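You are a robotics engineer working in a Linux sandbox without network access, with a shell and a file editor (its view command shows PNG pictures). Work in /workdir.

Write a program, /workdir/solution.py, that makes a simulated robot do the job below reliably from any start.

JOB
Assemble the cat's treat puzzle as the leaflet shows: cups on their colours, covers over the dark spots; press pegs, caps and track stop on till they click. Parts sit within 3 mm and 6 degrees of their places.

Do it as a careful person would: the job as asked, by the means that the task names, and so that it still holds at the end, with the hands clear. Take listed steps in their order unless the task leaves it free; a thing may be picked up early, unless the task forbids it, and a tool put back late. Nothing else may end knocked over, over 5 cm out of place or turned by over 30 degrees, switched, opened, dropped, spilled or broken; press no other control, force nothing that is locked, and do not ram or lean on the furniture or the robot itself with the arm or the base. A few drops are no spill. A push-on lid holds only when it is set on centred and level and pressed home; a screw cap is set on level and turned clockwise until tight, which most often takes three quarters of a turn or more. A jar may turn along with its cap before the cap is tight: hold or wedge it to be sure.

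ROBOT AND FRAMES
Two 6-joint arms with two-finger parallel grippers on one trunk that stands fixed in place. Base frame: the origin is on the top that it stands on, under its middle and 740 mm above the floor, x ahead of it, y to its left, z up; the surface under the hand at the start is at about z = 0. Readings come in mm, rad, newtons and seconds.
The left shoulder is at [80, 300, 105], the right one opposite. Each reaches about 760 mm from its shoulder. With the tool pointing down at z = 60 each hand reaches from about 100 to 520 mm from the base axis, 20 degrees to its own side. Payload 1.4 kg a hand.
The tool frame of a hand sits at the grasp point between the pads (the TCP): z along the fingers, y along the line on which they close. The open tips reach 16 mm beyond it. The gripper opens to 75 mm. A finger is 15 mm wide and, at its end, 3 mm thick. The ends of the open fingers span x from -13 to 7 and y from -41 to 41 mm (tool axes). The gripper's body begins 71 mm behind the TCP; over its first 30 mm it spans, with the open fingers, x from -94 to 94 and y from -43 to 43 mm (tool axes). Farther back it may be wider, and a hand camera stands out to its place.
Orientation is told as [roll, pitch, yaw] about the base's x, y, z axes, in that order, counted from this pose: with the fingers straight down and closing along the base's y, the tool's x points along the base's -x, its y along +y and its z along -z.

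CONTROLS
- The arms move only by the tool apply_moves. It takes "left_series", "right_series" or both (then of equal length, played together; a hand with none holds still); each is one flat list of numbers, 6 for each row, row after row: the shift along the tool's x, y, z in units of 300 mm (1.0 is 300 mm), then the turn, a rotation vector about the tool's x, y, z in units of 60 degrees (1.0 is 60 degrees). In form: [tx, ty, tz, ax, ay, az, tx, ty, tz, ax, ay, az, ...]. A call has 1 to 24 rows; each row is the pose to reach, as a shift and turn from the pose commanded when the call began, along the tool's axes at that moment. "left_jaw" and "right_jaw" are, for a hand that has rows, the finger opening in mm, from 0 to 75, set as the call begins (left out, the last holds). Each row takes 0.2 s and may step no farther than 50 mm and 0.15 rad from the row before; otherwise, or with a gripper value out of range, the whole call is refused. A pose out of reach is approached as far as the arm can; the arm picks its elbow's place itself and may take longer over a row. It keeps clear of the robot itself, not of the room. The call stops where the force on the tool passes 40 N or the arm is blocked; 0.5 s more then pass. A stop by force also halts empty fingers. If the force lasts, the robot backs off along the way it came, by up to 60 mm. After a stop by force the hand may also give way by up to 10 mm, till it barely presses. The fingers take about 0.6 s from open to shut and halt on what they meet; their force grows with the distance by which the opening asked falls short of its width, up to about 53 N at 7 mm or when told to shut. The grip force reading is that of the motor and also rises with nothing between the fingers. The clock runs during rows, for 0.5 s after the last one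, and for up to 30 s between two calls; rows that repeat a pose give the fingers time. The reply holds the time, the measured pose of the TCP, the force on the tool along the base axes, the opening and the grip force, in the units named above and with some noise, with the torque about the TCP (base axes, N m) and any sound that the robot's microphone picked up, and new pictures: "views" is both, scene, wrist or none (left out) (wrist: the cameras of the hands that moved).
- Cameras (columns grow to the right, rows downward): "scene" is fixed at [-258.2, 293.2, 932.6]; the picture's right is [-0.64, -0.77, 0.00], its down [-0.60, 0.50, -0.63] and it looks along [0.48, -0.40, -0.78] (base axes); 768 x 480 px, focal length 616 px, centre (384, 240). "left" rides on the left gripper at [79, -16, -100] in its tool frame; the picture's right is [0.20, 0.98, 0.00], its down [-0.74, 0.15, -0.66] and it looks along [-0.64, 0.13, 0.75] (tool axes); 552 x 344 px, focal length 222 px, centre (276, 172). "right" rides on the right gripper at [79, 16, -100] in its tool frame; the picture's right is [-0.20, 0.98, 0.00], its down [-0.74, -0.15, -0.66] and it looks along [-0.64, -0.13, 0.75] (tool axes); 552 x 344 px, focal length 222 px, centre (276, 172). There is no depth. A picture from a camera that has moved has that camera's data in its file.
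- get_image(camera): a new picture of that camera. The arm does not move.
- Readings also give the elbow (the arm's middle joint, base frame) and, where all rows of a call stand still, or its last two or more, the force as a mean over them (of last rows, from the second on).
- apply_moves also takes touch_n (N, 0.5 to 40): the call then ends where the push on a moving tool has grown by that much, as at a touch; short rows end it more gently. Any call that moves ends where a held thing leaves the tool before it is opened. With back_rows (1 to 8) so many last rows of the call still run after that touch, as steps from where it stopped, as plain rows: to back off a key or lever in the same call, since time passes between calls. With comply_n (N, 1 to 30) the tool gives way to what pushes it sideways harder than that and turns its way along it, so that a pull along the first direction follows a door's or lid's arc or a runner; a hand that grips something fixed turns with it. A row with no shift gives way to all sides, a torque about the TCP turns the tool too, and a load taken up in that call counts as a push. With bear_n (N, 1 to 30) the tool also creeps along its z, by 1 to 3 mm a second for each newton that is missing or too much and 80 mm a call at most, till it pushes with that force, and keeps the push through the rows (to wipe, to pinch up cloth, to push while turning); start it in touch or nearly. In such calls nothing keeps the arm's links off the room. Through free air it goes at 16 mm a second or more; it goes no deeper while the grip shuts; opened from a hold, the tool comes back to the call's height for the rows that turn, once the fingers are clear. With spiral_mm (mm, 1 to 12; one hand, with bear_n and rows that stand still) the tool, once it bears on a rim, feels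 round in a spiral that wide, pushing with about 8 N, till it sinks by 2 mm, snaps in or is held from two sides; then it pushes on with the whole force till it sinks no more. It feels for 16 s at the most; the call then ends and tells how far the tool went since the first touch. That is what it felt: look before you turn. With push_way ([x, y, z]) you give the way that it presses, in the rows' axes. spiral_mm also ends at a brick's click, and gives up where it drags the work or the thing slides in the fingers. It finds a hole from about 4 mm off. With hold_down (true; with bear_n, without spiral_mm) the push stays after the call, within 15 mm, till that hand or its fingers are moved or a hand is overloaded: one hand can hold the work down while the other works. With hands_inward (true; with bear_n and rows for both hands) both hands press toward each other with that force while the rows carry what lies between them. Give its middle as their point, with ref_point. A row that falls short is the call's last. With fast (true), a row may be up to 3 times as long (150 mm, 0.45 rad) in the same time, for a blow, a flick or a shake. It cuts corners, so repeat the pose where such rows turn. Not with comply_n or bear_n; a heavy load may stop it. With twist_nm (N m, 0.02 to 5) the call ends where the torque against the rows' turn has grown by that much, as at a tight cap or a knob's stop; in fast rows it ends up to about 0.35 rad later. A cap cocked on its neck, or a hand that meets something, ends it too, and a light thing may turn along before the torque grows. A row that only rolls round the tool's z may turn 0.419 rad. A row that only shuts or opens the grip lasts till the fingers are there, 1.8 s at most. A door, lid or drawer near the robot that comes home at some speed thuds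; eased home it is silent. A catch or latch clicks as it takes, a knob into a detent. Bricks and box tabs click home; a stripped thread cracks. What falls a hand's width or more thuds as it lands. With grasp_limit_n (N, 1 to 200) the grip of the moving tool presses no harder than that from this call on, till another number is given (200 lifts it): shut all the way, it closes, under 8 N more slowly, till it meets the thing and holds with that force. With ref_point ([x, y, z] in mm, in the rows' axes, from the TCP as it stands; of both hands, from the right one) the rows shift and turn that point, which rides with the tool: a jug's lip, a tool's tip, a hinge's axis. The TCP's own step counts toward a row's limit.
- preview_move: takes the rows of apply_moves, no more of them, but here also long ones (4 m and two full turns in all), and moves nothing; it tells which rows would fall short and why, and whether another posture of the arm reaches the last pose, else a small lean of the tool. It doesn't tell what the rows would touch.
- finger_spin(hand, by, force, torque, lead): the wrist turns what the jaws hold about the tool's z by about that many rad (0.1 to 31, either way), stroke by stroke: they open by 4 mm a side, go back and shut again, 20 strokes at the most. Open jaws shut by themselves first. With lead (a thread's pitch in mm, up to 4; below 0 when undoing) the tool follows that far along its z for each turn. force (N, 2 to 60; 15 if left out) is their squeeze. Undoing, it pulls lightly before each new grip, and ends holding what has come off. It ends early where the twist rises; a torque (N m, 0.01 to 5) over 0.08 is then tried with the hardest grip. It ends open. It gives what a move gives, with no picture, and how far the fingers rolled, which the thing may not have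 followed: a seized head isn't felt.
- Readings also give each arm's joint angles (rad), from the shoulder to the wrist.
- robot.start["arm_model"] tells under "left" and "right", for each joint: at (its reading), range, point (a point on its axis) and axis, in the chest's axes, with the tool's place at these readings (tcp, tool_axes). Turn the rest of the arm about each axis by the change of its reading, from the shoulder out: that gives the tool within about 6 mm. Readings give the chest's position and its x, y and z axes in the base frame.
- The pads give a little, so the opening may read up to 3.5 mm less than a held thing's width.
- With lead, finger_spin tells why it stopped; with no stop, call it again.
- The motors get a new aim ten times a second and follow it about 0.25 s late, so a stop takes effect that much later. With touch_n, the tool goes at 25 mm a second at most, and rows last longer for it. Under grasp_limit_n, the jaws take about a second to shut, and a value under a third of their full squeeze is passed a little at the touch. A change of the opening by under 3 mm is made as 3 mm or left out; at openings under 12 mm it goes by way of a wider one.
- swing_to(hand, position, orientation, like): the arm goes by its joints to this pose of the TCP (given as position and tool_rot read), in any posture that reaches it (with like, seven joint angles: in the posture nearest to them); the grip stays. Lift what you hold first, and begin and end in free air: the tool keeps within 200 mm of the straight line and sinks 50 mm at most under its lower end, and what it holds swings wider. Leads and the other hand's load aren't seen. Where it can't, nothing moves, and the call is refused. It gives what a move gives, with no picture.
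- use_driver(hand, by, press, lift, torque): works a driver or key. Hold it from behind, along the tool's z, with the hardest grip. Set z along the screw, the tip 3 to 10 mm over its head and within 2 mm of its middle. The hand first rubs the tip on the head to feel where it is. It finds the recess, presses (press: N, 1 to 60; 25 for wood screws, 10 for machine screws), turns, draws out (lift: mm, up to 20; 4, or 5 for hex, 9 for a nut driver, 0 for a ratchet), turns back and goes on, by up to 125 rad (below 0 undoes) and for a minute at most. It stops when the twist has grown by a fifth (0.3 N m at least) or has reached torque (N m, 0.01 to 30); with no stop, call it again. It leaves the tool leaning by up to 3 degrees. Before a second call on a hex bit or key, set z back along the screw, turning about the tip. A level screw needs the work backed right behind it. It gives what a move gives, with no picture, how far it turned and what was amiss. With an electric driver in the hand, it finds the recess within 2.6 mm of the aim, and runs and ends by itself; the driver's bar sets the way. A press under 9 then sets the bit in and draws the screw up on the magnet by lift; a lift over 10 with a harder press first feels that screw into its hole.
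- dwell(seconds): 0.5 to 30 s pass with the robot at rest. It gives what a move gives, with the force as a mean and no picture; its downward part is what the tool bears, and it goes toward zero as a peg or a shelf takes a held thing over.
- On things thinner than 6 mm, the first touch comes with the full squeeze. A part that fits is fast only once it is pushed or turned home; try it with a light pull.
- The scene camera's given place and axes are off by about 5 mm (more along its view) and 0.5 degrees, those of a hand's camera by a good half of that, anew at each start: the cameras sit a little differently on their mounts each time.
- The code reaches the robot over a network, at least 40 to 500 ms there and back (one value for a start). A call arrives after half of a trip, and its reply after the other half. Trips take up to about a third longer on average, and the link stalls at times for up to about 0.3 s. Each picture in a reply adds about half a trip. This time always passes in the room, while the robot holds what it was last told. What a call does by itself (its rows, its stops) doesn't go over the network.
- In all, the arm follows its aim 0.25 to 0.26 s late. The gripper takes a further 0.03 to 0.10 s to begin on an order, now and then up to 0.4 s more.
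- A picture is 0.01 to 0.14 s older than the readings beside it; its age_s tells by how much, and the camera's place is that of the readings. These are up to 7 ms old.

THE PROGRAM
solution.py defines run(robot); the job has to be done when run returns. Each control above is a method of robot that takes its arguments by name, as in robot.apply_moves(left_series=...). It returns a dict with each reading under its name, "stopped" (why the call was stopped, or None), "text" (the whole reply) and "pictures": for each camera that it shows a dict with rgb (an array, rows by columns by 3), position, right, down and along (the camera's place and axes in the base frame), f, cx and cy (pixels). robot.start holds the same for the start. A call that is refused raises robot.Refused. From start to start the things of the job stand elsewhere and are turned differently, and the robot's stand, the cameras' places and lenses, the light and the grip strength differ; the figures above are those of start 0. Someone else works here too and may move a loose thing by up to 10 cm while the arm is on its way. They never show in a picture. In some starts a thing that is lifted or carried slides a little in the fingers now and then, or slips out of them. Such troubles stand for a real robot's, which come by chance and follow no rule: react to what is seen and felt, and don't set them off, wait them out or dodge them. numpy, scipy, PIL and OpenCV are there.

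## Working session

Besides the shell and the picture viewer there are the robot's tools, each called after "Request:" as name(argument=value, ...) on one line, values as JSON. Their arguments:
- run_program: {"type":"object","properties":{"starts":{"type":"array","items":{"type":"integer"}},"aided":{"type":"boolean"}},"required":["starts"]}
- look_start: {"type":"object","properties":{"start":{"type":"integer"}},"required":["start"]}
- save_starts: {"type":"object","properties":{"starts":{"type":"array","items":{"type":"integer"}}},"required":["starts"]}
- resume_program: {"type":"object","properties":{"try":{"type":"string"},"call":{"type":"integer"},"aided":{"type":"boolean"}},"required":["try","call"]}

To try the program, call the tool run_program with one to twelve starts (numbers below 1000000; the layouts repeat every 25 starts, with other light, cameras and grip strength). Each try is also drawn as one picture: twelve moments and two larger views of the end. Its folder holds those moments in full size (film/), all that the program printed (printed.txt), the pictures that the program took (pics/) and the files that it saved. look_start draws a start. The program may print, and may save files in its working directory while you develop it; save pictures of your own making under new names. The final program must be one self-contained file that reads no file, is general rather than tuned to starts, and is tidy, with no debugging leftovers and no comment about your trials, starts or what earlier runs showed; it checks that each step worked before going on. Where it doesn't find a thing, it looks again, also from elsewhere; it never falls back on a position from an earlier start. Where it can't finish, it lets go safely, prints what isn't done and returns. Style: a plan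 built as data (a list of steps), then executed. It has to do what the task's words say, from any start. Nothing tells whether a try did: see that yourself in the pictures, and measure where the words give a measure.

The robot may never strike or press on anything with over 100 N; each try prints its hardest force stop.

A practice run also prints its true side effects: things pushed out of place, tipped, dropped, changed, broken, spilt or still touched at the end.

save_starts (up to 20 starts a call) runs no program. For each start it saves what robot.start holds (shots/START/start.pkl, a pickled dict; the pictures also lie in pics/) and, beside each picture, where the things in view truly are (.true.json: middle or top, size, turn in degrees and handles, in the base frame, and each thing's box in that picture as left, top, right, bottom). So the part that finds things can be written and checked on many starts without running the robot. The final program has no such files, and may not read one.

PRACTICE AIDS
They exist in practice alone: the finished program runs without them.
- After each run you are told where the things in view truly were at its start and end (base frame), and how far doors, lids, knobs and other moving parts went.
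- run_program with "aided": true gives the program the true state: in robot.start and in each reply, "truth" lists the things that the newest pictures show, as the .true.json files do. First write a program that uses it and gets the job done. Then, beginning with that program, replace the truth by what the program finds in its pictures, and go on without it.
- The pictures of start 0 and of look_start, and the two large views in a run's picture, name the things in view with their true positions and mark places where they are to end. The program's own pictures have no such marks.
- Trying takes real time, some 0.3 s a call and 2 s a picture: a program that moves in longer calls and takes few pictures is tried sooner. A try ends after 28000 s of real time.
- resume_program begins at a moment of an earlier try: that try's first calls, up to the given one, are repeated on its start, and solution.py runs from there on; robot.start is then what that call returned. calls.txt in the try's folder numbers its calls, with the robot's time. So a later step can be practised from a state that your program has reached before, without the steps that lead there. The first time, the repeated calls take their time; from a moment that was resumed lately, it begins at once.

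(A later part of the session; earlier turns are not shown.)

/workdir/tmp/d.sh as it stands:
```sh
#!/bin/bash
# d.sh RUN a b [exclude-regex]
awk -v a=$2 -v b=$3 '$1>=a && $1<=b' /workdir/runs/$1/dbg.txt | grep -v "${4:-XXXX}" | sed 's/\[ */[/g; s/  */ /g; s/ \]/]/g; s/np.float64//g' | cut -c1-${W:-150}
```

```bash
cd /workdir/src; cat arm.py
```

```text
from models import *

# ---------------------------------------------------------------- where the hands really are, and moving them
HANDS = ("left", "right")
PLAY = np.array([3.3, 0.6, 0.3, 0.5, 0.6, 1.5]) / 1000  # half the backlash of each joint
STICTION = np.array([4.5, 9.0, 8.5, 6.0, 7.0, 7.5]) / 1000  # how far each joint trails its command
STIFFNESS = np.array([80.0, 80.0, 80.0, 40.0, 10.0, 10.0]) * 1000  # N mm per rad


def read_pose(reply, hand):
    return pose(reply[hand + "_position"], Rotation.from_euler("xyz", reply[hand + "_tool_rot"]).as_matrix() @ DOWN)


def gravity(hand, q):
    """The moment of the arm's weight about each joint, in rough units."""
    shoulder, elbow, knuckle, t = arm_frames(hand, np.asarray(q)[..., None, :] + np.r_[np.zeros((1, 6)), np.eye(6) * 1e-4])
    heights = (0.75 * shoulder + 1.25 * elbow + knuckle)[..., 2] + t[..., 2, :] @ (0.4 * np.r_[-TCP_FROM_WRIST, 1] + (-32, 0, -80, 0.8))
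    return (heights[..., :1] - heights[..., 1:]) * 100


def droop_under(load):
    """How far the commands must lead the readings to bear a load."""
    return load * (0, 0, 0.0035, 0, -0.015, 0) + (0, 0, -0.02, 0, 0, 0)


def jacobian(hand, q, point):
    """How a point that rides with the tool shifts, and the tool turns, for each joint (base axes)."""
    t = forward(hand, q + np.r_[np.zeros((1, 6)), np.eye(6) * 1e-5])
    places = t[:, :3] @ np.r_[point, 1]
    return np.c_[places[1:] - places[0], Rotation.from_matrix(t[1:, :3, :3] @ t[0, :3, :3].T).as_rotvec()].T * 1e5


class Gauge:
    """A Kalman filter for what the readings leave out, learnt from pictures of the board and of the fingers.

    For each hand: joint offsets, sag, backlash, a remainder that fades as the arm moves, the camera's mount and the arm's footing.
    Last come the board's x, y and yaw."""

    LOCAL = 0.0014

    def __init__(self, start):
        self.mounts = {hand: inv(read_pose(start, hand)) @ Picture(start["pictures"][hand]).place for hand in HANDS}
        means = [np.r_[0, 2, -11, 0, 0, 0, 0, 0.55, 2.5, 7.5, -2.5, 0, PLAY * 1000, np.zeros(15), 4.5 * side, -12, 0] / 1000 for side in (1, -1)]
        spread = np.r_[0.015, 0.008, 0.014, [0.04] * 3, 1e-6, 0.0003, 0.0005, 0.003, 0.003, 1e-6, 0.0004 + PLAY / 5, [self.LOCAL] * 6,
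                       [3.0] * 3, [0.006] * 3, 20, 20, 10, 0.005, 0.004, 1e-6]
        self.x, self.cov = np.r_[means[0], means[1], 0, 0, 0], np.diag(np.r_[spread, spread, 10, 10, 0.04] ** 2)
        for hand, base in ARM_BASE.items():
            places = block((200, 300, 400), base[1] * np.array([0, 0.5, 1, 1.5]), (40,))
            q = joints_for(hand, pose(places, DOWN))

            def middle(x):
                tools = [self.tool(hand, read + self.error(hand, gravity(hand, read), 0, x), x) for read in q]
                return pose(np.mean(tools, 0)[..., :3, 3])

            self.learn_place(middle, np.eye(3), places.mean(0), 2.5)

    def terms(self, hand, x=None):
        x = self.x if x is None else x
        return [x[..., k:k + 6] for k in 36 * HANDS.index(hand) + 6 * np.arange(6)]

    def error(self, hand, load, slack, x=None):
        offset, sag, play, local, _, _ = self.terms(hand, x)
        return offset + sag * load - play * slack + local

    def mount(self, hand, x=None):
        return self.mounts[hand] @ twist(self.terms(hand, x)[4])

    def footing(self, hand, x=None):
        base = np.r_[ARM_BASE[hand], 0]
        return pose(base) @ twist(self.terms(hand, x)[5]) @ pose(-base)

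    def frames(self, hand, q):
        """The true shoulder, elbow and wrist points and the true tool pose at the true joint angles q."""
        footing, (*points, tool) = self.footing(hand), arm_frames(hand, q)
        return [carry(footing, p) for p in points] + [footing @ tool]

    def tool(self, hand, q, x=None):
        return self.footing(hand, x) @ forward(hand, q)

    def joints(self, hand, tool):
        return joints_for(hand, inv(self.footing(hand)) @ tool)

    def margin(self, hand, q):
        """How far the nearest joint is from its end, truly or by its reading."""
        return np.minimum(joint_margin(q), joint_margin(q - self.terms(hand)[0]))

    def in_range(self, hand, q, margin):
        """The nearest posture that keeps this margin."""
        offset = self.terms(hand)[0]
        return np.clip(q, JOINT_LOW + np.maximum(offset, 0) + margin, JOINT_HIGH + np.minimum(offset, 0) - margin)

    def board(self, x=None):
        x = self.x if x is None else x
        return pose(x[..., -3:] * (1, 1, 0) + (0, 0, BOARD_TOP), rot(2, x[..., -1]))

    def set_board(self, x, y, yaw):
        self.x[-3:] = x, y, yaw
        self.cov[-3:], self.cov[:, -3:] = 0, 0
        self.cov[-3:, -3:] = np.diag([10.0, 10.0, 0.04]) ** 2

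    def loosen_board(self, by):
        self.cov[-3:, -3:] += np.diag([by, by, by / 150]) ** 2

    def moved(self, hand, turned):
        """Let the local remainder fade after the joints have turned by that much."""
        keep = np.exp(-(turned + 0.3 * turned.max() + 0.004) / 0.5)
        k = 36 * HANDS.index(hand) + 18 + np.arange(6)
        self.x[k] *= keep
        self.cov[k] *= keep[:, None]
        self.cov[:, k] *= keep
        self.cov[k, k] += self.LOCAL ** 2 * (1 - keep ** 2)

    def expect(self, model, x=None):
        """The pose that a model of the state gives, and its slope."""
        x = self.x if x is None else x
        t = model(x)
        near = inv(t) @ model(x + np.eye(len(x)) * 1e-5)
        return t, np.c_[near[:, :3, 3], Rotation.from_matrix(near[:, :3, :3]).as_rotvec()].T * 1e5

    def learn(self, model, guess, spread, fit):
        """Take in an outline fit that began at `guess` with the covariance `spread`."""
        told = np.linalg.inv(fit.cov) - np.linalg.inv(spread)
        pull = np.linalg.solve(spread, untwist(inv(guess) @ fit.t))
        prior, x = np.linalg.inv(self.cov), self.x
        for _ in range(3 if np.linalg.norm(fit.t[:3, 3] - guess[:3, 3]) > 2 else 1):
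            t, slope = self.expect(model, x)
            info = prior + slope.T @ told @ slope
            x = x + np.linalg.solve(info, slope.T @ (pull - told @ untwist(inv(fit.t) @ t)) - prior @ (x - self.x))
        cov = np.linalg.inv(info)
        self.x, self.cov = x, (cov + cov.T) / 2

    def learn_place(self, model, axes, values, noise):
        """Take in where the point that the model gives lies along these axes."""
        t, slope = self.expect(model)
        h = axes @ t[:3, :3] @ slope[:3]
        gain = self.cov @ h.T @ np.linalg.inv(h @ self.cov @ h.T + np.eye(len(h)) * noise ** 2)
        self.x, self.cov = self.x + gain @ (values - axes @ t[:3, 3]), self.cov - gain @ h @ self.cov


class Stance:
    """An arm's readings at one moment, and its true poses then, as the gauge's state x tells them."""

    def __init__(self, gauge, hand, read, slack):
        self.gauge, self.hand, self.read, self.slack, self.load = gauge, hand, read, slack, gravity(hand, read)

    def joints(self, x=None):
        return self.read + self.gauge.error(self.hand, self.load, self.slack, x)

    def tool(self, x=None):
        return self.gauge.tool(self.hand, self.joints(x), x)

    def camera(self, x=None):
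        return self.tool(x) @ self.gauge.mount(self.hand, x)


class Arm:
    """One arm, moved along paths of true joint angles; makes up for sag, friction and backlash."""

    def __init__(self, robot, hand, gauge):
        self.robot, self.hand, self.gauge = robot, hand, gauge
        self.read = joints_for(hand, read_pose(robot.start, hand))
        self.slack = np.zeros(6)
        self.aim = self.read + self.droop(self.read)
        self.lag = np.c_[np.zeros(6), STICTION]
        self.lag_cov = np.tile(np.diag([0.004, 0.002]) ** 2, (6, 1, 1))
        self.opening = self.jaw = robot.start[hand + "_opening"]
        self.reply, self.halted, self.synced = robot.start, False, False
        self.wrist_trail, self.clicks = np.array([0.004, 0.006]), 0

    def droop(self, q):
        return droop_under(gravity(self.hand, q))

    @property
    def q(self):
        return self.stance().joints()

    @property
    def tool(self):
        return self.stance().tool()

    def stance(self):
        return Stance(self.gauge, self.hand, self.read.copy(), self.slack.copy())

    def centred(self):
        """The commands that leave every joint where it is, furthest from slipping either way."""
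        return self.read + self.droop(self.read) + self.lag[:, 0]

    def sync(self):
        """Rows count from the last commanded pose, which is unknown at first and after a stop: command one outright."""
        aim = np.clip(self.centred(), JOINT_LOW + 0.008, JOINT_HIGH - 0.008)
        t = forward(self.hand, aim)
        try:
            reply = self.robot.swing_to(hand=self.hand, position=t[:3, 3].tolist(), like=self.reply[self.hand + "_joint angles"],
                                        orientation=Rotation.from_matrix(t[:3, :3] @ DOWN).as_euler("xyz").tolist())
        except self.robot.Refused:
            return
        self.take(reply, [aim], False)
        self.synced = not reply["stopped"]

    def commands(self, path):
        """Joint commands that drag the joints along a path of true angles."""
        load = gravity(self.hand, path)
        centre, band = self.lag.T
        slack, at, trail = self.slack, self.q, self.aim - self.read - self.droop(self.read) - centre
        out = []
        for q, droop, weight in zip(path, self.droop(path), load):
            go = np.abs(q - at) > 0.0005
            slack, trail = np.where(go, np.sign(q - at), slack), np.where(go, np.sign(q - at) * band, trail)
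            at = np.where(go, q, at)
            out.append(at - self.gauge.error(self.hand, weight, slack) + droop + centre + trail)
        return np.array(out)

    def send(self, aims, jaw=None, look=False, free=True, **options):
        """Play joint commands as rows, in as many calls as that takes; a stop ends it."""
        aims = self.short_steps(np.clip(aims, JOINT_LOW + 0.008, JOINT_HIGH - 0.008))
        self.jaw = self.jaw if jaw is None else float(np.clip(jaw, 0, 75))
        for first in range(0, len(aims), 24):
            batch = aims[first:first + 24]
            rows = [untwist(t) / np.repeat([300, np.pi / 3], 3) for t in inv(forward(self.hand, self.aim)) @ forward(self.hand, batch)]
            asked = {self.hand + "_series": np.ravel(rows).tolist(), **options}
            if jaw is not None and first == 0:
                asked[self.hand + "_jaw"] = self.jaw
            if look and first + 24 >= len(aims):
                asked["views"] = "wrist"
            reply = self.robot.apply_moves(**asked)
            self.halted = bool(reply["stopped"]) or "out of reach" in reply["text"]
            self.take(reply, batch, free and not self.halted)
            if self.halted:
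                self.aim, self.synced = self.centred(), False
                break

    def short_steps(self, aims):
        """The same commands with rows put in between where a step would be too long."""
        out = [self.aim]
        for aim in aims:
            step = untwist(inv(forward(self.hand, out[-1])) @ forward(self.hand, aim))
            count = int(max(np.linalg.norm(step[:3]) / 48, np.linalg.norm(step[3:]) / 0.144)) + 1
            out += list(np.linspace(out[-1], aim, count + 1)[1:])
        return np.array(out[1:])

    def take(self, reply, aims, free):
        """Follow the backlash through the rows, and learn how the joints trail their commands."""
        read = joints_for(self.hand, read_pose(reply, self.hand))
        self.clicks += "snap" in reply["text"] or "click" in reply["text"]
        centre, band = self.lag.T
        at, heading, turned = self.read, np.zeros(6), np.zeros(6)
        pulled = aims - self.droop(aims) - centre if free else []
        for k, aim in enumerate(list(pulled) + [read]):
            now = np.clip(at, aim - band, aim + band) if k < len(pulled) else read
            if k < len(pulled):
                heading = np.where(np.abs(now - at) > 0.0003, np.sign(now - at), heading)
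            if k != len(pulled) - 1:
                self.slack = np.clip(self.slack + (now - at) / PLAY, -1, 1)
                turned, at = turned + np.abs(now - at), now
        self.gauge.moved(self.hand, turned)
        self.lag_cov[:, 0, 0] += 0.0003 ** 2 + np.minimum(turned.max(), 0.5) * 0.002 ** 2
        trail = aims[-1] - read - self.droop(read)
        for j in np.flatnonzero(heading * self.synced):
            h = np.array([1, heading[j]])
            gain = self.lag_cov[j] @ h / (h @ self.lag_cov[j] @ h + (STICTION[j] / 3) ** 2)
            self.lag[j] += gain * np.clip(trail[j] - h @ self.lag[j], -0.02, 0.02)
            self.lag_cov[j] -= np.outer(gain, h @ self.lag_cov[j]) - np.diag([0, 0.0002 ** 2])
        self.lag[:, 1] = np.clip(self.lag[:, 1], STICTION / 3, STICTION * 2)
        self.aim, self.read, self.reply, self.opening = aims[-1], read, reply, reply[self.hand + "_opening"]

    def paced(self, path, speed):
        """Rows along a dense path: `speed` mm a row at the most, easing in and out."""
        path = np.r_[[self.q], path]
        t = forward(self.hand, path)
        turns = Rotation.from_matrix(np.swapaxes(t[:-1, :3, :3], 1, 2) @ t[1:, :3, :3]).magnitude()
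        steps = np.maximum(np.linalg.norm(np.diff(t[:, :3, 3], axis=0), axis=1), np.maximum(turns, np.abs(np.diff(path, axis=0)).max(1) * 0.6) * 320)
        along = np.r_[0, np.cumsum(steps + 1e-9)]
        count = int(along[-1] / speed + 1.6)
        pace = np.minimum(np.minimum(np.arange(count) + 1, 2 * (count - np.arange(count)) - 1), 3.0 if count > 2 else 1.5)
        pace[-1] = min(pace[-1], 1)
        marks = np.cumsum(pace) / pace.sum() * along[-1]
        return np.stack([np.interp(marks, along, column) for column in path.T], -1)

    def follow(self, path, speed=42, rest=0, **options):
        aims = self.commands(self.paced(path, speed))
        self.send(np.r_[aims, np.tile(aims[-1], (rest, 1))], **options)

    def line(self, target, start=None):
        """True joint angles along the straight way to a tool pose."""
        start = self.tool if start is None else start
        turn = Rotation.from_matrix(start[:3, :3].T @ target[:3, :3]).as_rotvec()
        share = np.linspace(0, 1, int(np.linalg.norm(target[:3, 3] - start[:3, 3]) / 8 + np.linalg.norm(turn) * 20) + 2)[1:, None]
        return self.gauge.joints(self.hand, pose(start[:3, 3] + share * (target - start)[:3, 3], start[:3, :3] @ Rotation.from_rotvec(share * turn).as_matrix()))

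    def stay(self, rows=1, **options):
        self.send(np.tile(self.centred(), (rows, 1)), free=False, **options)

    def miss(self, target, point):
        """How far a point that rides with the tool is from its place at the target pose, and the turn that is missing."""
        now = self.tool
        return np.r_[carry(target, point) - carry(now, point), Rotation.from_matrix(target[:3, :3] @ now[:3, :3].T).as_rotvec()]

    def nudge(self, target, point, rows=2, **options):
        """One short move that takes the point to its place at the target pose; the wrist rests if it can."""
        q, miss = self.q, self.miss(target, point)
        slope = jacobian(self.hand, q, point)
        step = np.linalg.solve(slope, miss)
        step[3:] *= np.abs(step[3:]) > 0.007
        step[:3] = np.linalg.solve(slope[:3, :3], miss[:3] - slope[:3, 3:] @ step[3:])
        self.send(self.commands(q + step * np.minimum(np.arange(1, rows + 1) / max(rows - 1, 1), 1)[:, None]), **options)

    def settle(self, target, point, within=0.4, tries=4, **options):
        """Nudge the point until it is there; gives the distance that is left."""
        for _ in range(tries):
            miss = self.miss(target, point)
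            if np.linalg.norm(miss[:3]) < within and np.linalg.norm(miss[3:]) < 0.015:
                break
            self.nudge(target, point, **options)
            if self.halted:
                break
        return np.linalg.norm(self.miss(target, point)[:3])

    def trim(self, point, place, within=0.4, tries=5):
        """With two wrist joints alone, shift a point of the tool till a dip would take it through `place`."""
        for _ in range(tries):
            slope, miss = jacobian(self.hand, self.q, point)[:3], place - carry(self.tool, point)
            step = np.linalg.solve(np.c_[slope[:, 3:5], slope @ self.downward(point)], miss)[:2]
            off = np.abs(step) * np.linalg.norm(slope[:, 3:5], axis=0) > within
            if not off.any():
                break
            back, on = self.centred(), self.centred()
            back[3:5] += off * (step - 0.011 - self.lag[3:5, 1])
            on[3:5] += off * (step + self.wrist_trail)
            wanted = self.read[3:5] + step
            self.send([back, back, on], free=False)
            self.wrist_trail += 0.3 * off * np.clip(wanted - self.read[3:5], -0.006, 0.006)

    def downward(self, point):
        """The turns of the joints that lower a point of the tool by 1 mm: of the shoulder alone, if its lever is long."""
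        slope = jacobian(self.hand, self.q, point)
        return np.eye(6)[1] / -slope[2, 1] if slope[2, 1] < -230 else np.linalg.solve(slope, -np.eye(6)[2]) * (0, 1, 1, 1, 0, 0)

    def dip(self, point, by):
        """Lower a point of the tool with as few joints as may be; a negative amount raises it."""
        turn = self.downward(point) * by
        moving = np.abs(turn) > 0.002
        self.send(self.centred() + np.sign(turn) * moving * self.lag[:, 1] + turn * np.array([[0.25], [0.65], [1]]), free=False)

    def give(self, point):
        """How far the commands must lead the joints for each newton that a point of the tool presses down with."""
        return -jacobian(self.hand, self.q, point)[2] / STIFFNESS

    def stir(self, point, reach, push=0):
        """Circle a point of the tool with the wrist, out to `reach` mm, under the load that it bears; then bear down, and ease off."""
        lever = np.linalg.norm(jacobian(self.hand, self.q, point)[:3, 3:5], axis=0)
        radii = np.r_[np.linspace(1.5, reach, 15), [2.0] * (6 if push else 0)][:, None]
        angles = np.arange(len(radii)) * 1.2
        aims = np.tile(self.aim, (len(radii) + 2, 1))
        aims[:-2, 3:5] += np.c_[np.cos(angles), np.sin(angles)] * (radii / lever + self.lag[3:5, 1])
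        aims[15:-2] += self.give(point) * push * np.minimum(np.arange(1, len(radii) - 14) / 3, 1)[:, None]
        self.send(aims, free=False)
```

Request:
run_program(starts=[14,17,18,20,21,22], aided=true)

```text
start 14: the program ran to its end; ended at 1224 s after 564 calls; force stops 0; side effects: none; picture: runs/025_start14/film.png
truly, at the start (base frame, mm): puzzle board middle [325.0, 100.0, 23.0], turned -90.0 degrees; red treat cup middle [339.0, 509.0, 22.0], turned 172.0 degrees; yellow treat cup middle [90.0, 136.0, 22.0], turned -100.0 degrees; green treat cup middle [314.0, 396.0, 22.0], turned -24.0 degrees; blue treat cup middle [230.0, 610.0, 22.0], turned -72.0 degrees; teal slider middle [490.0, 124.0, 16.0], turned 48.0 degrees; teal slider middle [155.0, -12.0, 16.0], turned 174.0 degrees; teal slider middle [248.0, -231.0, 16.0], turned 30.0 degrees; swivel cover middle [550.0, 507.0, 13.0], turned -174.0 degrees; swivel cover middle [160.0, 321.0, 13.0], turned -161.0 degrees; track stop middle [467.0, -109.0, 10.0], turned -106.0 degrees; pivot cap middle [246.0, 407.0, 9.0], turned 153.0 degrees; pivot cap middle [193.0, 442.0, 9.0], turned 87.0 degrees; orange peg middle [394.0, -137.0, 8.0], turned 22.0 degrees; orange peg middle [265.0, -160.0, 8.0], turned 83.0 degrees; orange peg middle [236.0, -348.0, 8.0], turned 52.0 degrees
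truly, at the end (base frame, mm): puzzle board middle [325.0, 100.0, 23.0], turned -90.0 degrees; red treat cup middle [339.0, 509.0, 22.0], turned 172.0 degrees; yellow treat cup middle [90.0, 136.0, 22.0], turned -100.0 degrees; green treat cup middle [314.0, 396.0, 22.0], turned -24.0 degrees; blue treat cup middle [230.0, 610.0, 22.0], turned -72.0 degrees; teal slider middle [262.0, 228.0, 46.0], turned 90.0 degrees; teal slider middle [262.0, 184.0, 46.0], turned 90.0 degrees; teal slider middle [261.0, 137.0, 46.0], turned 90.0 degrees; swivel cover middle [326.0, 127.0, 43.0], turned -90.0 degrees; swivel cover middle [325.0, 226.0, 43.0], turned -90.0 degrees; track stop middle [261.0, 90.0, 37.0], turned -146.0 degrees; pivot cap middle [325.0, 250.0, 48.0], turned -72.0 degrees; pivot cap middle [325.0, 150.0, 48.0], turned -3.0 degrees; orange peg middle [357.0, -22.0, 49.0], turned -12.0 degrees; orange peg middle [378.0, -58.0, 49.0], turned 60.0 degrees; orange peg middle [336.0, 15.0, 49.0], turned -66.0 degrees
slider 1: the part is not where it was
peg 4: the table is not where it should be
peg 4: the table is not where it should be
peg 5: the part slipped out
peg 7: the table is not where it should be
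peg 7: the table is not where it should be
peg 7: the table is not where it should be
peg 7: the table is not where it should be
peg 7: the arm was stopped on its way
peg 7: the arm was stopped on its way
peg 7: the arm was stopped on its way
peg 7: the table is not where it should be
peg 7: the arm was stopped on its way
peg 7: the arm was stopped on its way
peg 7: the arm was stopped on its way
peg 7: the arm was stopped on its way
not done: peg 7, red cup, yellow cup, green cup, blue cup

start 17: the program ran to its end; ended at 1716 s after 694 calls; force stops 0; side effects: puzzle peg on the floor; picture: runs/025_start17/film.png
truly, at the start (base frame, mm): puzzle board middle [325.0, -200.0, 23.0], turned -90.0 degrees; red treat cup middle [105.0, 33.0, 22.0], turned -1.0 degrees; yellow treat cup middle [386.0, 138.0, 22.0], turned -134.0 degrees; green treat cup middle [313.0, 304.0, 22.0], turned 36.0 degrees; teal slider middle [254.0, -693.0, 16.0], turned 39.0 degrees; teal slider middle [139.0, -431.0, 16.0], turned -143.0 degrees; teal slider middle [415.0, -558.0, 16.0], turned -67.0 degrees; swivel cover middle [166.0, 219.0, 13.0], turned 71.0 degrees; swivel cover middle [564.0, 146.0, 13.0], turned 61.0 degrees; track stop middle [337.0, -460.0, 10.0], turned 157.0 degrees; pivot cap middle [468.0, 36.0, 9.0], turned 63.0 degrees; pivot cap middle [231.0, 163.0, 9.0], turned -63.0 degrees; orange peg middle [465.0, -428.0, 8.0], turned -4.0 degrees; orange peg middle [477.0, -221.0, 8.0], turned 1.0 degrees; orange peg middle [515.0, -633.0, 8.0], turned 58.0 degrees; orange peg middle [508.0, -526.0, 8.0], turned 26.0 degrees
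truly, at the end (base frame, mm): puzzle board middle [363.0, -250.0, 23.0], turned -97.0 degrees; red treat cup middle [105.0, 33.0, 22.0], turned -1.0 degrees; yellow treat cup middle [386.0, 138.0, 22.0], turned -134.0 degrees; green treat cup middle [313.0, 304.0, 22.0], turned 36.0 degrees; blue treat cup middle [157.0, -209.0, 22.0], turned 152.0 degrees; teal slider middle [306.0, -193.0, 46.0], turned 84.0 degrees; teal slider middle [318.0, -103.0, 46.0], turned -97.0 degrees; teal slider middle [311.0, -150.0, 46.0], turned 83.0 degrees; swivel cover middle [376.0, -123.0, 43.0], turned -105.0 degrees; swivel cover middle [368.0, -223.0, 43.0], turned -93.0 degrees; track stop middle [298.0, -252.0, 37.0], turned -87.0 degrees; pivot cap middle [382.0, -101.0, 48.0], turned -95.0 degrees; pivot cap middle [370.0, -200.0, 48.0], turned -99.0 degrees; orange peg middle [396.0, -414.0, 49.0], turned 106.0 degrees; orange peg middle [380.0, -376.0, 49.0], turned 91.0 degrees; orange peg middle [405.0, -342.0, 49.0], turned -72.0 degrees
peg 7: the part slipped out
peg 7: no such part was found
peg 7: the part is not where it was
peg 7: the part is not where it was
peg 7: the part is not where it was
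peg 7: the board is not in sight
peg 7: the board is not in sight
peg 7: the board is not in sight
peg 7: the board is not in sight
peg 7: the board is not in sight
peg 7: the board is not in sight
peg 7: the part has shifted in the fingers
not done: peg 7, red cup, yellow cup, green cup, blue cup

start 18: the program ran to its end; ended at 1329 s after 580 calls; force stops 0; side effects: none; picture: runs/025_start18/film.png
truly, at the start (base frame, mm): puzzle board middle [325.0, -299.0, 23.0], turned -88.0 degrees; red treat cup middle [70.0, 78.0, 22.0], turned -42.0 degrees; yellow treat cup middle [276.0, -9.0, 22.0], turned -25.0 degrees; green treat cup middle [508.0, -37.0, 22.0], turned -92.0 degrees; blue treat cup middle [177.0, 70.0, 22.0], turned -58.0 degrees; teal slider middle [359.0, -574.0, 16.0], turned -155.0 degrees; teal slider middle [316.0, -757.0, 16.0], turned 89.0 degrees; teal slider middle [125.0, -564.0, 16.0], turned -30.0 degrees; swivel cover middle [446.0, 36.0, 13.0], turned 18.0 degrees; swivel cover middle [78.0, -106.0, 13.0], turned -104.0 degrees; track stop middle [479.0, -262.0, 10.0], turned -50.0 degrees; pivot cap middle [469.0, 104.0, 9.0], turned -118.0 degrees; pivot cap middle [443.0, 189.0, 9.0], turned 108.0 degrees; orange peg middle [396.0, -725.0, 8.0], turned 69.0 degrees; orange peg middle [276.0, -512.0, 8.0], turned 10.0 degrees; orange peg middle [362.0, -654.0, 8.0], turned -85.0 degrees
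truly, at the end (base frame, mm): puzzle board middle [324.0, -298.0, 23.0], turned -88.0 degrees; red treat cup middle [382.0, -149.0, 38.0], turned -138.0 degrees; yellow treat cup middle [384.0, -209.0, 38.0], turned -113.0 degrees; green treat cup middle [388.0, -270.0, 38.0], turned 31.0 degrees; blue treat cup middle [390.0, -329.0, 38.0], turned -146.0 degrees; teal slider middle [255.0, -174.0, 46.0], turned -88.0 degrees; teal slider middle [259.0, -262.0, 46.0], turned -89.0 degrees; teal slider middle [257.0, -218.0, 46.0], turned 92.0 degrees; swivel cover middle [323.0, -271.0, 43.0], turned -88.0 degrees; swivel cover middle [319.0, -171.0, 43.0], turned -88.0 degrees; track stop middle [261.0, -312.0, 37.0], turned 161.0 degrees; pivot cap middle [318.0, -149.0, 48.0], turned -131.0 degrees; pivot cap middle [322.0, -249.0, 48.0], turned -55.0 degrees; orange peg middle [339.0, -384.0, 49.0], turned 107.0 degrees; orange peg middle [404.0, -417.0, 49.0], turned -129.0 degrees; orange peg middle [384.0, -454.0, 49.0], turned 92.0 degrees
the puzzle is assembled

start 20: the program ran to its end; ended at 458 s after 121 calls; force stops 0; side effects: none; picture: runs/025_start20/film.png
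truly, at the start (base frame, mm): puzzle board middle [322.0, -295.0, 23.0], turned -93.0 degrees; red treat cup middle [442.0, 1.0, 22.0], turned 30.0 degrees; yellow treat cup middle [121.0, -174.0, 22.0], turned -178.0 degrees; green treat cup middle [98.0, -80.0, 22.0], turned -167.0 degrees; blue treat cup middle [349.0, -21.0, 22.0], turned 117.0 degrees; teal slider middle [107.0, -638.0, 16.0], turned -144.0 degrees; teal slider middle [451.0, -557.0, 16.0], turned -173.0 degrees; teal slider middle [352.0, -712.0, 16.0], turned -95.0 degrees; swivel cover middle [380.0, 131.0, 13.0], turned 69.0 degrees; swivel cover middle [122.0, 5.0, 13.0], turned -22.0 degrees; track stop middle [543.0, -671.0, 10.0], turned -77.0 degrees; pivot cap middle [246.0, 168.0, 9.0], turned -117.0 degrees; pivot cap middle [418.0, -79.0, 9.0], turned -161.0 degrees; orange peg middle [100.0, -481.0, 8.0], turned -28.0 degrees; orange peg middle [438.0, -688.0, 8.0], turned -38.0 degrees; orange peg middle [249.0, -582.0, 8.0], turned 37.0 degrees
truly, at the end (base frame, mm): puzzle board middle [322.0, -295.0, 23.0], turned -93.0 degrees; red treat cup middle [442.0, 1.0, 22.0], turned 30.0 degrees; yellow treat cup middle [121.0, -174.0, 22.0], turned -178.0 degrees; green treat cup middle [98.0, -80.0, 22.0], turned -167.0 degrees; blue treat cup middle [349.0, -21.0, 22.0], turned 117.0 degrees; teal slider middle [263.0, -209.0, 46.0], turned 87.0 degrees; teal slider middle [266.0, -163.0, 46.0], turned -93.0 degrees; teal slider middle [260.0, -253.0, 46.0], turned 87.0 degrees; swivel cover middle [380.0, 131.0, 13.0], turned 69.0 degrees; swivel cover middle [122.0, 5.0, 13.0], turned -22.0 degrees; pivot cap middle [246.0, 168.0, 9.0], turned -117.0 degrees; pivot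 cap middle [418.0, -79.0, 9.0], turned -161.0 degrees; orange peg middle [438.0, -688.0, 8.0], turned -38.0 degrees; orange peg middle [249.0, -582.0, 8.0], turned 37.0 degrees; orange peg middle [178.0, -593.0, 8.0], turned 15.0 degrees; orange peg middle [349.0, -541.0, 8.0], turned -62.0 degrees
slider 2: the part has shifted in the fingers
track stop: the part is not where it was
track stop: there is no way to take the part
track stop: there is no way to take the part
track stop: there is no way to take the part
track stop: there is no way to take the part
track stop: there is no way to take the part
track stop: there is no way to take the part
track stop: there is no way to take the part
track stop: there is no way to take the part
track stop: there is no way to take the part
track stop: there is no way to take the part
track stop: there is no way to take the part
not done: track stop, cover 1, cover 2, cap 1, cap 2, peg 1, peg 2, peg 3, peg 4, peg 5, peg 6, peg 7, red cup, yellow cup, green cup, blue cup

start 21: the program ran to its end; ended at 1267 s after 622 calls; force stops 0; side effects: none; picture: runs/025_start21/film.png
truly, at the start (base frame, mm): puzzle board middle [322.0, 307.0, 23.0], turned -90.0 degrees; red treat cup middle [80.0, 700.0, 22.0], turned -46.0 degrees; yellow treat cup middle [269.0, 563.0, 22.0], turned -78.0 degrees; green treat cup middle [452.0, 694.0, 22.0], turned -134.0 degrees; blue treat cup middle [68.0, 535.0, 22.0], turned 131.0 degrees; teal slider middle [128.0, -92.0, 16.0], turned 59.0 degrees; teal slider middle [330.0, 63.0, 16.0], turned 103.0 degrees; swivel cover middle [580.0, 552.0, 13.0], turned 49.0 degrees; swivel cover middle [175.0, 549.0, 13.0], turned -135.0 degrees; track stop middle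 [491.0, 330.0, 10.0], turned -164.0 degrees; pivot cap middle [140.0, 374.0, 9.0], turned -92.0 degrees; pivot cap middle [497.0, 432.0, 9.0], turned -8.0 degrees; orange peg middle [478.0, 238.0, 8.0], turned -91.0 degrees; orange peg middle [177.0, 266.0, 8.0], turned -62.0 degrees; orange peg middle [335.0, -72.0, 8.0], turned -31.0 degrees; orange peg middle [344.0, -124.0, 8.0], turned 25.0 degrees
truly, at the end (base frame, mm): puzzle board middle [322.0, 308.0, 23.0], turned -90.0 degrees; red treat cup middle [386.0, 454.0, 38.0], turned -119.0 degrees; yellow treat cup middle [385.0, 394.0, 38.0], turned -170.0 degrees; green treat cup middle [387.0, 334.0, 38.0], turned 104.0 degrees; blue treat cup middle [387.0, 274.0, 38.0], turned 40.0 degrees; teal slider middle [258.0, 345.0, 46.0], turned -90.0 degrees; teal slider middle [258.0, 391.0, 46.0], turned 91.0 degrees; teal slider middle [258.0, 436.0, 46.0], turned -90.0 degrees; swivel cover middle [322.0, 335.0, 43.0], turned -90.0 degrees; swivel cover middle [322.0, 434.0, 43.0], turned -90.0 degrees; track stop middle [258.0, 297.0, 37.0], turned 111.0 degrees; pivot cap middle [322.0, 458.0, 48.0], turned 116.0 degrees; pivot cap middle [322.0, 358.0, 48.0], turned -9.0 degrees; orange peg middle [313.0, 186.0, 49.0], turned 166.0 degrees; orange peg middle [375.0, 149.0, 49.0], turned 95.0 degrees; orange peg middle [354.0, 186.0, 49.0], turned -7.0 degrees
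slider 1: the part is not where it was
the puzzle is assembled

start 22: the program ran to its end; ended at 1378 s after 667 calls; force stops 1, the hardest at 40 N; side effects: none; picture: runs/025_start22/film.png
truly, at the start (base frame, mm): puzzle board middle [350.0, 44.0, 23.0], turned 103.0 degrees; red treat cup middle [484.0, 418.0, 22.0], turned -10.0 degrees; yellow treat cup middle [271.0, 375.0, 22.0], turned -67.0 degrees; green treat cup middle [404.0, 460.0, 22.0], turned 92.0 degrees; blue treat cup middle [166.0, 29.0, 22.0], turned 71.0 degrees; teal slider middle [366.0, -224.0, 16.0], turned -153.0 degrees; teal slider middle [146.0, -203.0, 16.0], turned -139.0 degrees; teal slider middle [275.0, -301.0, 16.0], turned -150.0 degrees; swivel cover middle [291.0, 472.0, 13.0], turned -5.0 degrees; swivel cover middle [191.0, 469.0, 13.0], turned -79.0 degrees; track stop middle [451.0, -247.0, 10.0], turned 103.0 degrees; pivot cap middle [222.0, 288.0, 9.0], turned 40.0 degrees; pivot cap middle [270.0, 606.0, 9.0], turned 146.0 degrees; orange peg middle [514.0, -270.0, 8.0], turned -169.0 degrees; orange peg middle [88.0, -39.0, 8.0], turned -107.0 degrees; orange peg middle [482.0, -348.0, 8.0], turned -43.0 degrees
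truly, at the end (base frame, mm): puzzle board middle [349.0, 44.0, 23.0], turned 103.0 degrees; red treat cup middle [319.0, -113.0, 38.0], turned -59.0 degrees; yellow treat cup middle [306.0, -54.0, 38.0], turned -19.0 degrees; green treat cup middle [293.0, 5.0, 38.0], turned 77.0 degrees; blue treat cup middle [279.0, 64.0, 38.0], turned -49.0 degrees; teal slider middle [430.0, -22.0, 46.0], turned -78.0 degrees; teal slider middle [440.0, -67.0, 46.0], turned 102.0 degrees; teal slider middle [420.0, 20.0, 46.0], turned -78.0 degrees; swivel cover middle [378.0, -80.0, 43.0], turned 102.0 degrees; swivel cover middle [356.0, 17.0, 43.0], turned 102.0 degrees; track stop middle [410.0, 68.0, 37.0], turned -136.0 degrees; pivot cap middle [382.0, -102.0, 48.0], turned -24.0 degrees; pivot cap middle [360.0, -5.0, 48.0], turned -5.0 degrees; orange peg middle [320.0, 125.0, 49.0], turned -110.0 degrees; orange peg middle [263.0, 187.0, 49.0], turned -2.0 degrees; orange peg middle [304.0, 196.0, 49.0], turned 98.0 degrees
slider 1: the arm was stopped on its way
peg 2: the table is not where it should be
the puzzle is assembled
```

```bash
cd /workdir/tmp; grep -n "=====" ../runs/025_start14/dbg.txt | awk '{print $1,$3,$4}' | tr '\n' ';'; echo; W=170 ./d.sh 025_start14 330 564 "board \|held \|sink\|press\|aimed" | head -120
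```

```text
15:37 slider 1;59:61 slider 2;93:78 slider 3;118:94 track stop;151:130 cover 1;168:152 cover 2;184:167 cap 1;204:187 cap 2;232:220 peg 1;268:268 peg 2;307:316 peg 3;337:355 peg 4;384:415 peg 5;421:464 peg 6;456:504 peg 7;
331 part ['50/50', '31/50'] [-1.8 -1. -0.] axis -89 ('true', array([1.8, -100.9, -40.3]), 60.0, 1)
333 table at -0.1
335 grasp [1.5 1.4 -1.7] opening 15.8 21.2
340 down at 0.1
342 take right cost 6.7 lean -15 roll 0 open 31 [380.4 -158.7 23.2] 0
343 part ['48/50'] [-0.8 -2.2 -0.] axis 84 ('true', array([1.7, -102.9, -30.5]), 60.0, 1)
345 grasp [-0.4 0.1 0.] opening 16.1 52.9
353 !! right joints allow a turn about the tool's z of: [1.047, -2.967] / heard: snap
353 in [-0.4 -0.7 -0.1] true [36. -21. 0.5] t1
355 DONE 49/49 c0.94 [-0.2 0.1 -0.] true [36. -21. 0.5] t1
355 ===== peg 4 clock 775 cpu 101
355 take right cost 67.1 lean 28 roll -6 open 35 [117.4 -220.1 8.4] 1
356 part ['49/49', '32/49'] [0. -1. -0.] axis 123 ('true', array([1.8, 0.8, 0.7]), 122.0, 94)
357 !! right hand out of reach, approached as far as the arm can: row 3 (row 3: the arm would meet the robot's body; short by 19.0 mm and 0.0 rad) / right joints allow a 
358 !! right hand out of reach, approached as far as the arm can: row 1 (row 1: the arm would meet the robot's body; short by 15.0 mm and 0.017 rad) / right joints allow 
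358 table at 29.3
358 TROUBLE the table is not where it should be
360 take right cost 68.0 lean 28 roll -6 open 40 [117.2 -221.2 8.4] 1
362 part ['49/49', '31/49'] [0. -0.2 0.] axis 123 ('true', array([1.9, 0.6, 0.7]), 122.0, 94)
363 !! right hand out of reach, approached as far as the arm can: row 1 (row 1: the arm would meet the robot's body; short by 7.0 mm and 0.0 rad) / right joints allow a t
364 !! right hand out of reach, approached as far as the arm can: row 1 (row 1: the arm would meet the robot's body; short by 18.0 mm and 0.017 rad) / right joints allow 
364 table at 41.6
364 TROUBLE the table is not where it should be
366 take right cost 37.0 lean 0 roll 0 open 31 [172.6 -323. 8.4] 1
368 part ['51/51', '32/50'] [0.3 -1.8 -0.] axis 127 ('true', array([-60.1, 19.5, 0.7]), 52.0, 94)
370 table at 0.2
372 grasp [-1. 0.5 -0.8] opening 16.4 21.6
376 down at -0.3
378 take right cost 23.0 lean 37 roll 0 open 31 [221. -256.5 8.4] 1
380 part ['46/50', '34/50'] [-0.4 1.5 0.] axis 91 ('true', array([-15.8, 88.2, 0.7]), 52.0, 94)
382 table at 0.7
384 grasp [-0.1 -0.8 -0.5] opening 15.8 26.6
388 down at 0.2
390 take left cost 5.3 lean 0 roll 0 open 31 [119.3 -97.8 23.2] 0
394 part ['44/44'] [-0.5 -4.8 0.] axis 135 ('true', array([0.8, 0.4, -0.5]), -55.0, 0)
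397 grasp [0.5 0.6 0.7] opening 16.4 52.8
409 in [-0.4 0.4 3.8] true [36.4 -21. 0.5] t0
412 !! left joints allow a turn about the tool's z of: [4.014, 0.0] / heard: snap
415 DONE 37/45 c0.77 [-0. 0.6 0.] true [36.4 -21. 0.5] t0
415 ===== peg 5 clock 894 cpu 119
415 take right cost 23.8 lean 37 roll 0 open 31 [237.4 -345.8 8.5] 1
418 part ['43/49', '33/49'] [3.9 1.7 -0.] axis 52 ('true', array([2.6, -0.1, 0.8]), 52.0, 94)
421 table at 0.4
423 grasp [-0. -0.3 0.8] opening 16.4 26.7
425 TROUBLE the part slipped out
427 search orange []
429 search orange []
431 search orange [(array([159., -132., 8.]), (1.0))]
431 take right cost 21.8 lean 37 roll 0 open 31 [158.8 -131.6 8.4] 1
433 part ['49/49', '33/49'] [-0.8 1. -0.] axis -57 ('true', array([1.4, 1.5, 0.7]), -153.0, 94)
435 table at 0.5
438 grasp [-0.4 0.3 0.1] opening 16.1 21.1
443 down at 0.2
445 take right cost 3.7 lean 0 roll 0 open 31 [120.6 -98.7 23.2] 0
447 part ['42/42'] [2.6 -2.2 -0.] axis 137 ('true', array([2.2, 2.1, -0.5]), 99.0, 0)
449 grasp [0.3 -0.8 0.6] opening 16.1 53.6
459 in [-0.4 -0.4 3.1] true [-0.6 0. 3.5] t2
461 !! right joints allow a turn about the tool's z of: [3.84, -0.175] / heard: snap
464 DONE 39/44 c0.87 [-0. 0.5 -0.] true [-0.6 0. 0.5] t1
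464 ===== peg 6 clock 1008 cpu 132
464 take right cost 35.3 lean 0 roll 0 open 31 [399.9 -373.9 8.4] 1
465 part ['51/52', '27/53'] [0.8 -0.7 -0.1] axis 51 ('true', array([19.5, -320.2, -40.4]), 60.0, 1)
467 table at -0.4
469 grasp [-1.1 -0.1 -1.] opening 16.1 21.3
473 down at -0.1
475 take right cost 21.3 lean 37 roll 0 open 31 [401.2 -337.4 8.4] 1
476 part ['44/49', '35/40'] [-1.7 0.9 0.] axis 89 ('true', array([21.8, -283.3, -40.3]), 60.0, 1)
478 table at 0.7
480 grasp [0.2 0.5 -0.4] opening 16.1 21.2
485 down at 1.0
487 take right cost 2.0 lean 0 roll 0 open 31 [400.2 -339.2 23.2] 0
488 part ['39/42'] [-1. 2.3 -0.1] axis -73 ('true', array([21.1, -278.9, -30.6]), 60.0, 1)
490 grasp [-0.1 -0.1 -0.8] opening 15.8 52.7
498 in [-0.2 -0.1 5.] true [0. 42. 0.5] t0
501 !! right joints allow a turn about the tool's z of: [4.014, -0.175] / heard: snap
504 DONE 42/42 c0.88 [0. 0.4 -0.] true [0. 42. 0.5] t0
504 ===== peg 7 clock 1087 cpu 139
504 take right cost 65.0 lean 28 roll -6 open 35 [117.4 -221.4 8.4] 1
506 part ['50/50', '31/49'] [-0.1 0.2 0.] axis 123 ('true', array([-258.2, -167.2, -40.3]), 60.0, 1)
507 !! right hand out of reach, approached as far as the arm can: row 1 (row 1: the arm would meet the robot's body; short by 6.0 mm and 0.017 rad) / right joints allow a
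508 !! right hand out of reach, approached as far as the arm can: row 1 (row 1: the arm would meet the robot's body; short by 18.0 mm and 0.017 rad) / right joints allow 
508 table at 41.1
508 TROUBLE the table is not where it should be
510 take right cost 66.2 lean 28 roll -6 open 40 [117.3 -221.2 8.4] 1
512 part ['50/50', '32/49'] [0. 0.3 0.] axis 122 ('true', array([-258.1, -166.9, -40.3]), 60.0, 1)
513 !! right hand out of reach, approached as far as the arm can: row 1 (row 1: the arm would meet the robot's body; short by 6.0 mm and 0.0 rad) / right joints allow a t
514 !! right hand out of reach, approached as far as the arm can: row 1 (row 1: the arm would meet the robot's body; short by 18.0 mm and 0.017 rad) / right joints allow 
514 table at 41.5
514 TROUBLE the table is not where it should be
516 take right cost 65.1 lean 36 roll -6 open 30 [117.4 -220.9 8.4] 1
518 part ['48/49', '30/49'] [0.5 -0.2 -0.] axis 122 ('true', array([-257.4, -167. , -40.3]), 60.0, 1)
519 !! right hand out of reach, approached as far as the arm can: row 1 (row 1: the arm would meet the robot's body; short by 4.0 mm and 0.0 rad) / right joints allow a t
520 !! right hand out of reach, approached as far as the arm can: row 1 (row 1: the arm would meet the robot's body; short by 19.0 mm and 0.017 rad) / right joints allow 
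520 table at 40.3
520 TROUBLE the table is not where it should be
522 take right cost 66.4 lean 36 roll -6 open 35 [118.1 -221. 8.4] 1
524 part ['50/50', '32/50'] [0.1 0.1 0.] axis 123 ('true', array([-257.5, -167. , -40.3]), 60.0, 1)
525 !! right hand out of reach, approached as far as the arm can: row 1 (row 1: the arm would meet the robot's body; short by 5.0 mm and 0.017 rad) / right joints allow a
526 !! right hand out of reach, approached as far as the arm can: row 1 (row 1: the arm would meet the robot's body; short by 18.0 mm and 0.017 rad) / right joints allow 
526 table at 39.0
526 TROUBLE the table is not where it should be
528 take right cost 64.8 lean 36 roll 0 open 35 [117.9 -221. 8.4] 1
530 !! right hand out of reach, approached as far as the arm can: row 2 (row 2: the arm would meet the robot's body; short by 3.0 mm and 0.017 rad) / right joints allow a
530 TROUBLE the arm was stopped on its way
532 take right cost 66.8 lean 36 roll 0 open 40 [117.9 -221. 8.4] 1
534 !! right hand out of reach, approached as far as the arm can: row 3 (row 3: the arm would meet the robot's body; short by 5.0 mm and 0.017 rad) / right joints allow a
534 TROUBLE the arm was stopped on its way
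536 take right cost 64.9 lean 36 roll -6 open 30 [117.9 -221. 8.4] 1
538 !! right hand out of reach, approached as far as the arm can: row 12 (row 12: the arm would meet the robot's body; short by 4.0 mm and 0.017 rad) / right joints allow
538 TROUBLE the arm was stopped on its way
540 take right cost 64.9 lean 28 roll -6 open 35 [117.9 -221. 8.4] 1
542 part ['50/50', '33/50'] [-0.7 0.1 -0.] axis 122 ('true', array([-258.2, -166.9, -40.3]), 60.0, 1)
543 !! right hand out of reach, approached as far as the arm can: row 3 (row 3: the arm would meet the robot's body; short by 18.0 mm and 0.0 rad) / right joints allow a 
544 !! right hand out of reach, approached as far as the arm can: row 1 (row 1: the arm would meet the robot's body; short by 14.0 mm and 0.017 rad) / right joints allow 
544 table at 27.9
544 TROUBLE the table is not where it should be
546 take right cost 65.1 lean 28 roll -6 open 35 [117.3 -220.9 8.4] 1
548 !! right hand out of reach, approached as far as the arm can: row 3 (row 3: the arm would meet the robot's body; short by 4.0 mm and 0.0 rad) / right joints allow a t
548 TROUBLE the arm was stopped on its way
550 take right cost 65.7 lean 28 roll -6 open 30 [117.3 -220.9 8.4] 1
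```

```bash
cd /workdir/tmp; cat st.py; cat cl.py; cat ../exp/probe.py | head -70; ls ../runs | tail -20; ls *.py
```

```text
import sys,pickle; sys.path.insert(0,'/workdir/src')
from job import *
np.set_printoptions(precision=1,suppress=True,linewidth=200)
class Rb: pass
import __main__
class Refused(Exception): pass
__main__.Refused=Refused
def state(run,n):
    R=Rb(); R.start={}
    class U(pickle.Unpickler):
        def persistent_load(s,k): return R if k=='robot' else R.start
    J,name,start=U(open(f'/workdir/runs/{run}/s/{int(n):04d}.pkl','rb')).load(); R.start.update(start); return J
import sys,pickle; sys.path.insert(0,'/workdir/src')
from arm import *
np.set_printoptions(precision=1,suppress=True,linewidth=200)
def calls(run):
    f=open(f'/workdir/runs/{run}/calls.pkl','rb'); out={}
    while True:
        try: d=pickle.load(f); out[d['n']]=d
        except EOFError: return out
if __name__=='__main__':
    C=calls(sys.argv[1]); kind=sys.argv[4] if len(sys.argv)>4 else None
    for n in range(int(sys.argv[2]),int(sys.argv[3])+1):
        d=C[n]; o=d['o']; h='left' if any(k.startswith('left') for k in d['args']) or d['args'].get('hand')=='left' else 'right'
        T=[t for t in o.get('truth') or [] if kind and kind in t['name']]
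        t=min(T,key=lambda t:np.linalg.norm(np.array(t['centre'])-o[h+'_position'])) if T else None
        b=[t for t in o.get('truth') or [] if 'board' in t['name']]
        print(n,h[0],len(d['args'].get(h+'_series',[]))//6,np.array(o[h+'_position']),np.degrees(o[h+'_tool_rot']),'F',np.array(o[h+'_ft_force']),'q',np.round(joints_for(h,read_pose(o,h)),2).tolist() if n==int(sys.argv[2]) else '',o[h+'_opening'],(t['centre'],t['tilt']) if t else '',b[0]['centre'][:2] if b else '')
import sys,pickle; sys.path.insert(0,'/workdir/src')
from job import *
def pts(op):
    P=[]
    for s in(-1,1):
        for z,n,f,o,_,_ in FINGER[1:]:
            z=16 if z>14 else z
            P+=[(x,s*(op/2+o*k),z) for x,k in((n,1),(f,.8),((n+f)/2,.9))]
    return np.array(P)
def dists(hand,q,op):
    S,E,K,T=arm_frames(hand,q); B=np.r_[ARM_BASE[hand],0]
    b=hand_balls(hand,op); b=b[b[:,4]>=2]; b=np.r_[np.c_[pts(op),np.zeros(len(pts(op)))],b[:,:4]]
    V=carry(T,b[:,:3]); d=np.abs(V-B-(2,0,0))-(39,94,57)
    plate=(np.linalg.norm(np.maximum(d,0),axis=-1)+np.minimum(d.max(-1),0)-b[:,3]).min(1)
    sh=(np.linalg.norm(V-B-(0,0,105),axis=-1)-66-b[:,3]).min(1); up=(from_segment(V,S[:,None],E[:,None])-42-b[:,3]).min(1)
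    return np.stack([plate,sh,up],1)
def cases(hand,op,n,rng):
    B=np.r_[ARM_BASE[hand],0]; out=[]
    while len(out)<n:
        N=4000; az=rng.uniform(-2.2,2.2,N); r=rng.uniform(60,170,N); P=B+np.c_[r*np.cos(az),r*np.sin(az),rng.uniform(8,45,N)]
        ax=tool_axes(rng.uniform(-np.pi,np.pi,N),deg(rng.uniform(-50,45,N)))@rot(0,deg(rng.uniform(-30,30,N)))
        T=pose(P,ax); q=joints_for(hand,T); ok=joint_margin(q)>.03; T,q,az=T[ok],q[ok],az[ok]
        D=dists(hand,q,op); k=np.flatnonzero(np.abs(D.min(1))<3)
        for i in k:
            G=np.array([(dists(hand,joints_for(hand,shifted(T[i],e))[None],op).min()-D[i].min()) for e in np.eye(3)])
            if not np.isfinite(G).all() or np.linalg.norm(G)<.3: continue
            G=unit(G); line=np.array([shifted(T[i],G*s) for s in np.r_[40,np.arange(18,-17,-2.)]]); Q=joints_for(hand,line)
            if (joint_margin(Q)>.01).all() and np.abs(np.diff(Q,axis=0)).max()<.4 and dists(hand,Q[:1],op).min()>18 and rng.random()<(1,.5,.5)[D[i].argmin()]: out.append(Q)
    return out[:n]
def run(robot):
    rng=np.random.default_rng(int(abs(robot.start['left_position'][0])*10)); log=[]
    for hand in HANDS:
        for op in (24,50):
            aim=np.array([0,0.0,1.9,1.2,0,0]); t=forward(hand,aim)
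            robot.swing_to(hand=hand,position=t[:3,3].tolist(),orientation=Rotation.from_matrix(t[:3,:3]@DOWN).as_euler('xyz').tolist())
            robot.apply_moves(**{hand+'_series':[0.]*24,hand+'_jaw':op})
            for Q in cases(hand,op,130,rng):
                mid=aim.copy(); mid[[0,5]]=Q[0][[0,5]]
                A=np.r_[np.linspace(aim,mid,4)[1:],np.linspace(mid,Q[0],3)[1:-1],Q]
                rows=[untwist(x)/np.repeat([300,np.pi/3],3) for x in inv(t)@forward(hand,A)]
                try: o=robot.preview_move(**{hand+'_series':np.ravel(rows).tolist()})['text']
                except robot.Refused as e: o='REFUSED '+str(e)
                log.append((hand,op,A,o))
            pickle.dump(log,open('prev.pkl','wb'))
        robot.swing_to(hand=hand,position=[320,ARM_BASE[hand][1],390],orientation=[0,-1.0,0])
if __name__=='__main__':
    import time; t=time.time(); c=cases('left',24,20,np.random.default_rng(0)); print(len(c),c[0].shape,time.time()-t, forward('left',np.array([0,0.0,1.9,1.2,0,0]))[:3,3])
021_start9
022_start14
022_start15
022_start16
022_start8
023_start14
023_start17
023_start18
023_start19
023_start20
023_start21
024_start14
024_start17
024_start20
025_start14
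025_start17
025_start18
025_start20
025_start21
025_start22
ba.py
bf.py
bf2.py
built.py
c.py
cal.py
cal10.py
cal11.py
cal2.py
cal3.py
cal4.py
cal5.py
cal6.py
cal7.py
cal8.py
cal9.py
capf.py
cl.py
col.py
e1.py
e2.py
e3.py
f1.py
f2.py
f3.py
f4.py
f5.py
f6.py
f7.py
fake.py
fba.py
geo.py
hole.py
hs.py
hs2.py
k.py
lag.py
lag2.py
lay.py
leaf.py
lg.py
m.py
mc.py
mock.py
mont.py
op.py
paw.py
pba.py
pba2.py
plot.py
rc.py
s1.py
s2.py
sc3.py
sc4.py
sc5.py
sc6.py
selfc.py
selfc2.py
show.py
shp.py
shp2.py
sl.py
st.py
stiff.py
sub.py
t1.py
t2.py
t3.py
t4.py
t5.py
t6.py
t7.py
t8.py
t9.py
tri.py
v.py
vw.py
why.py
why2.py
why3.py
```

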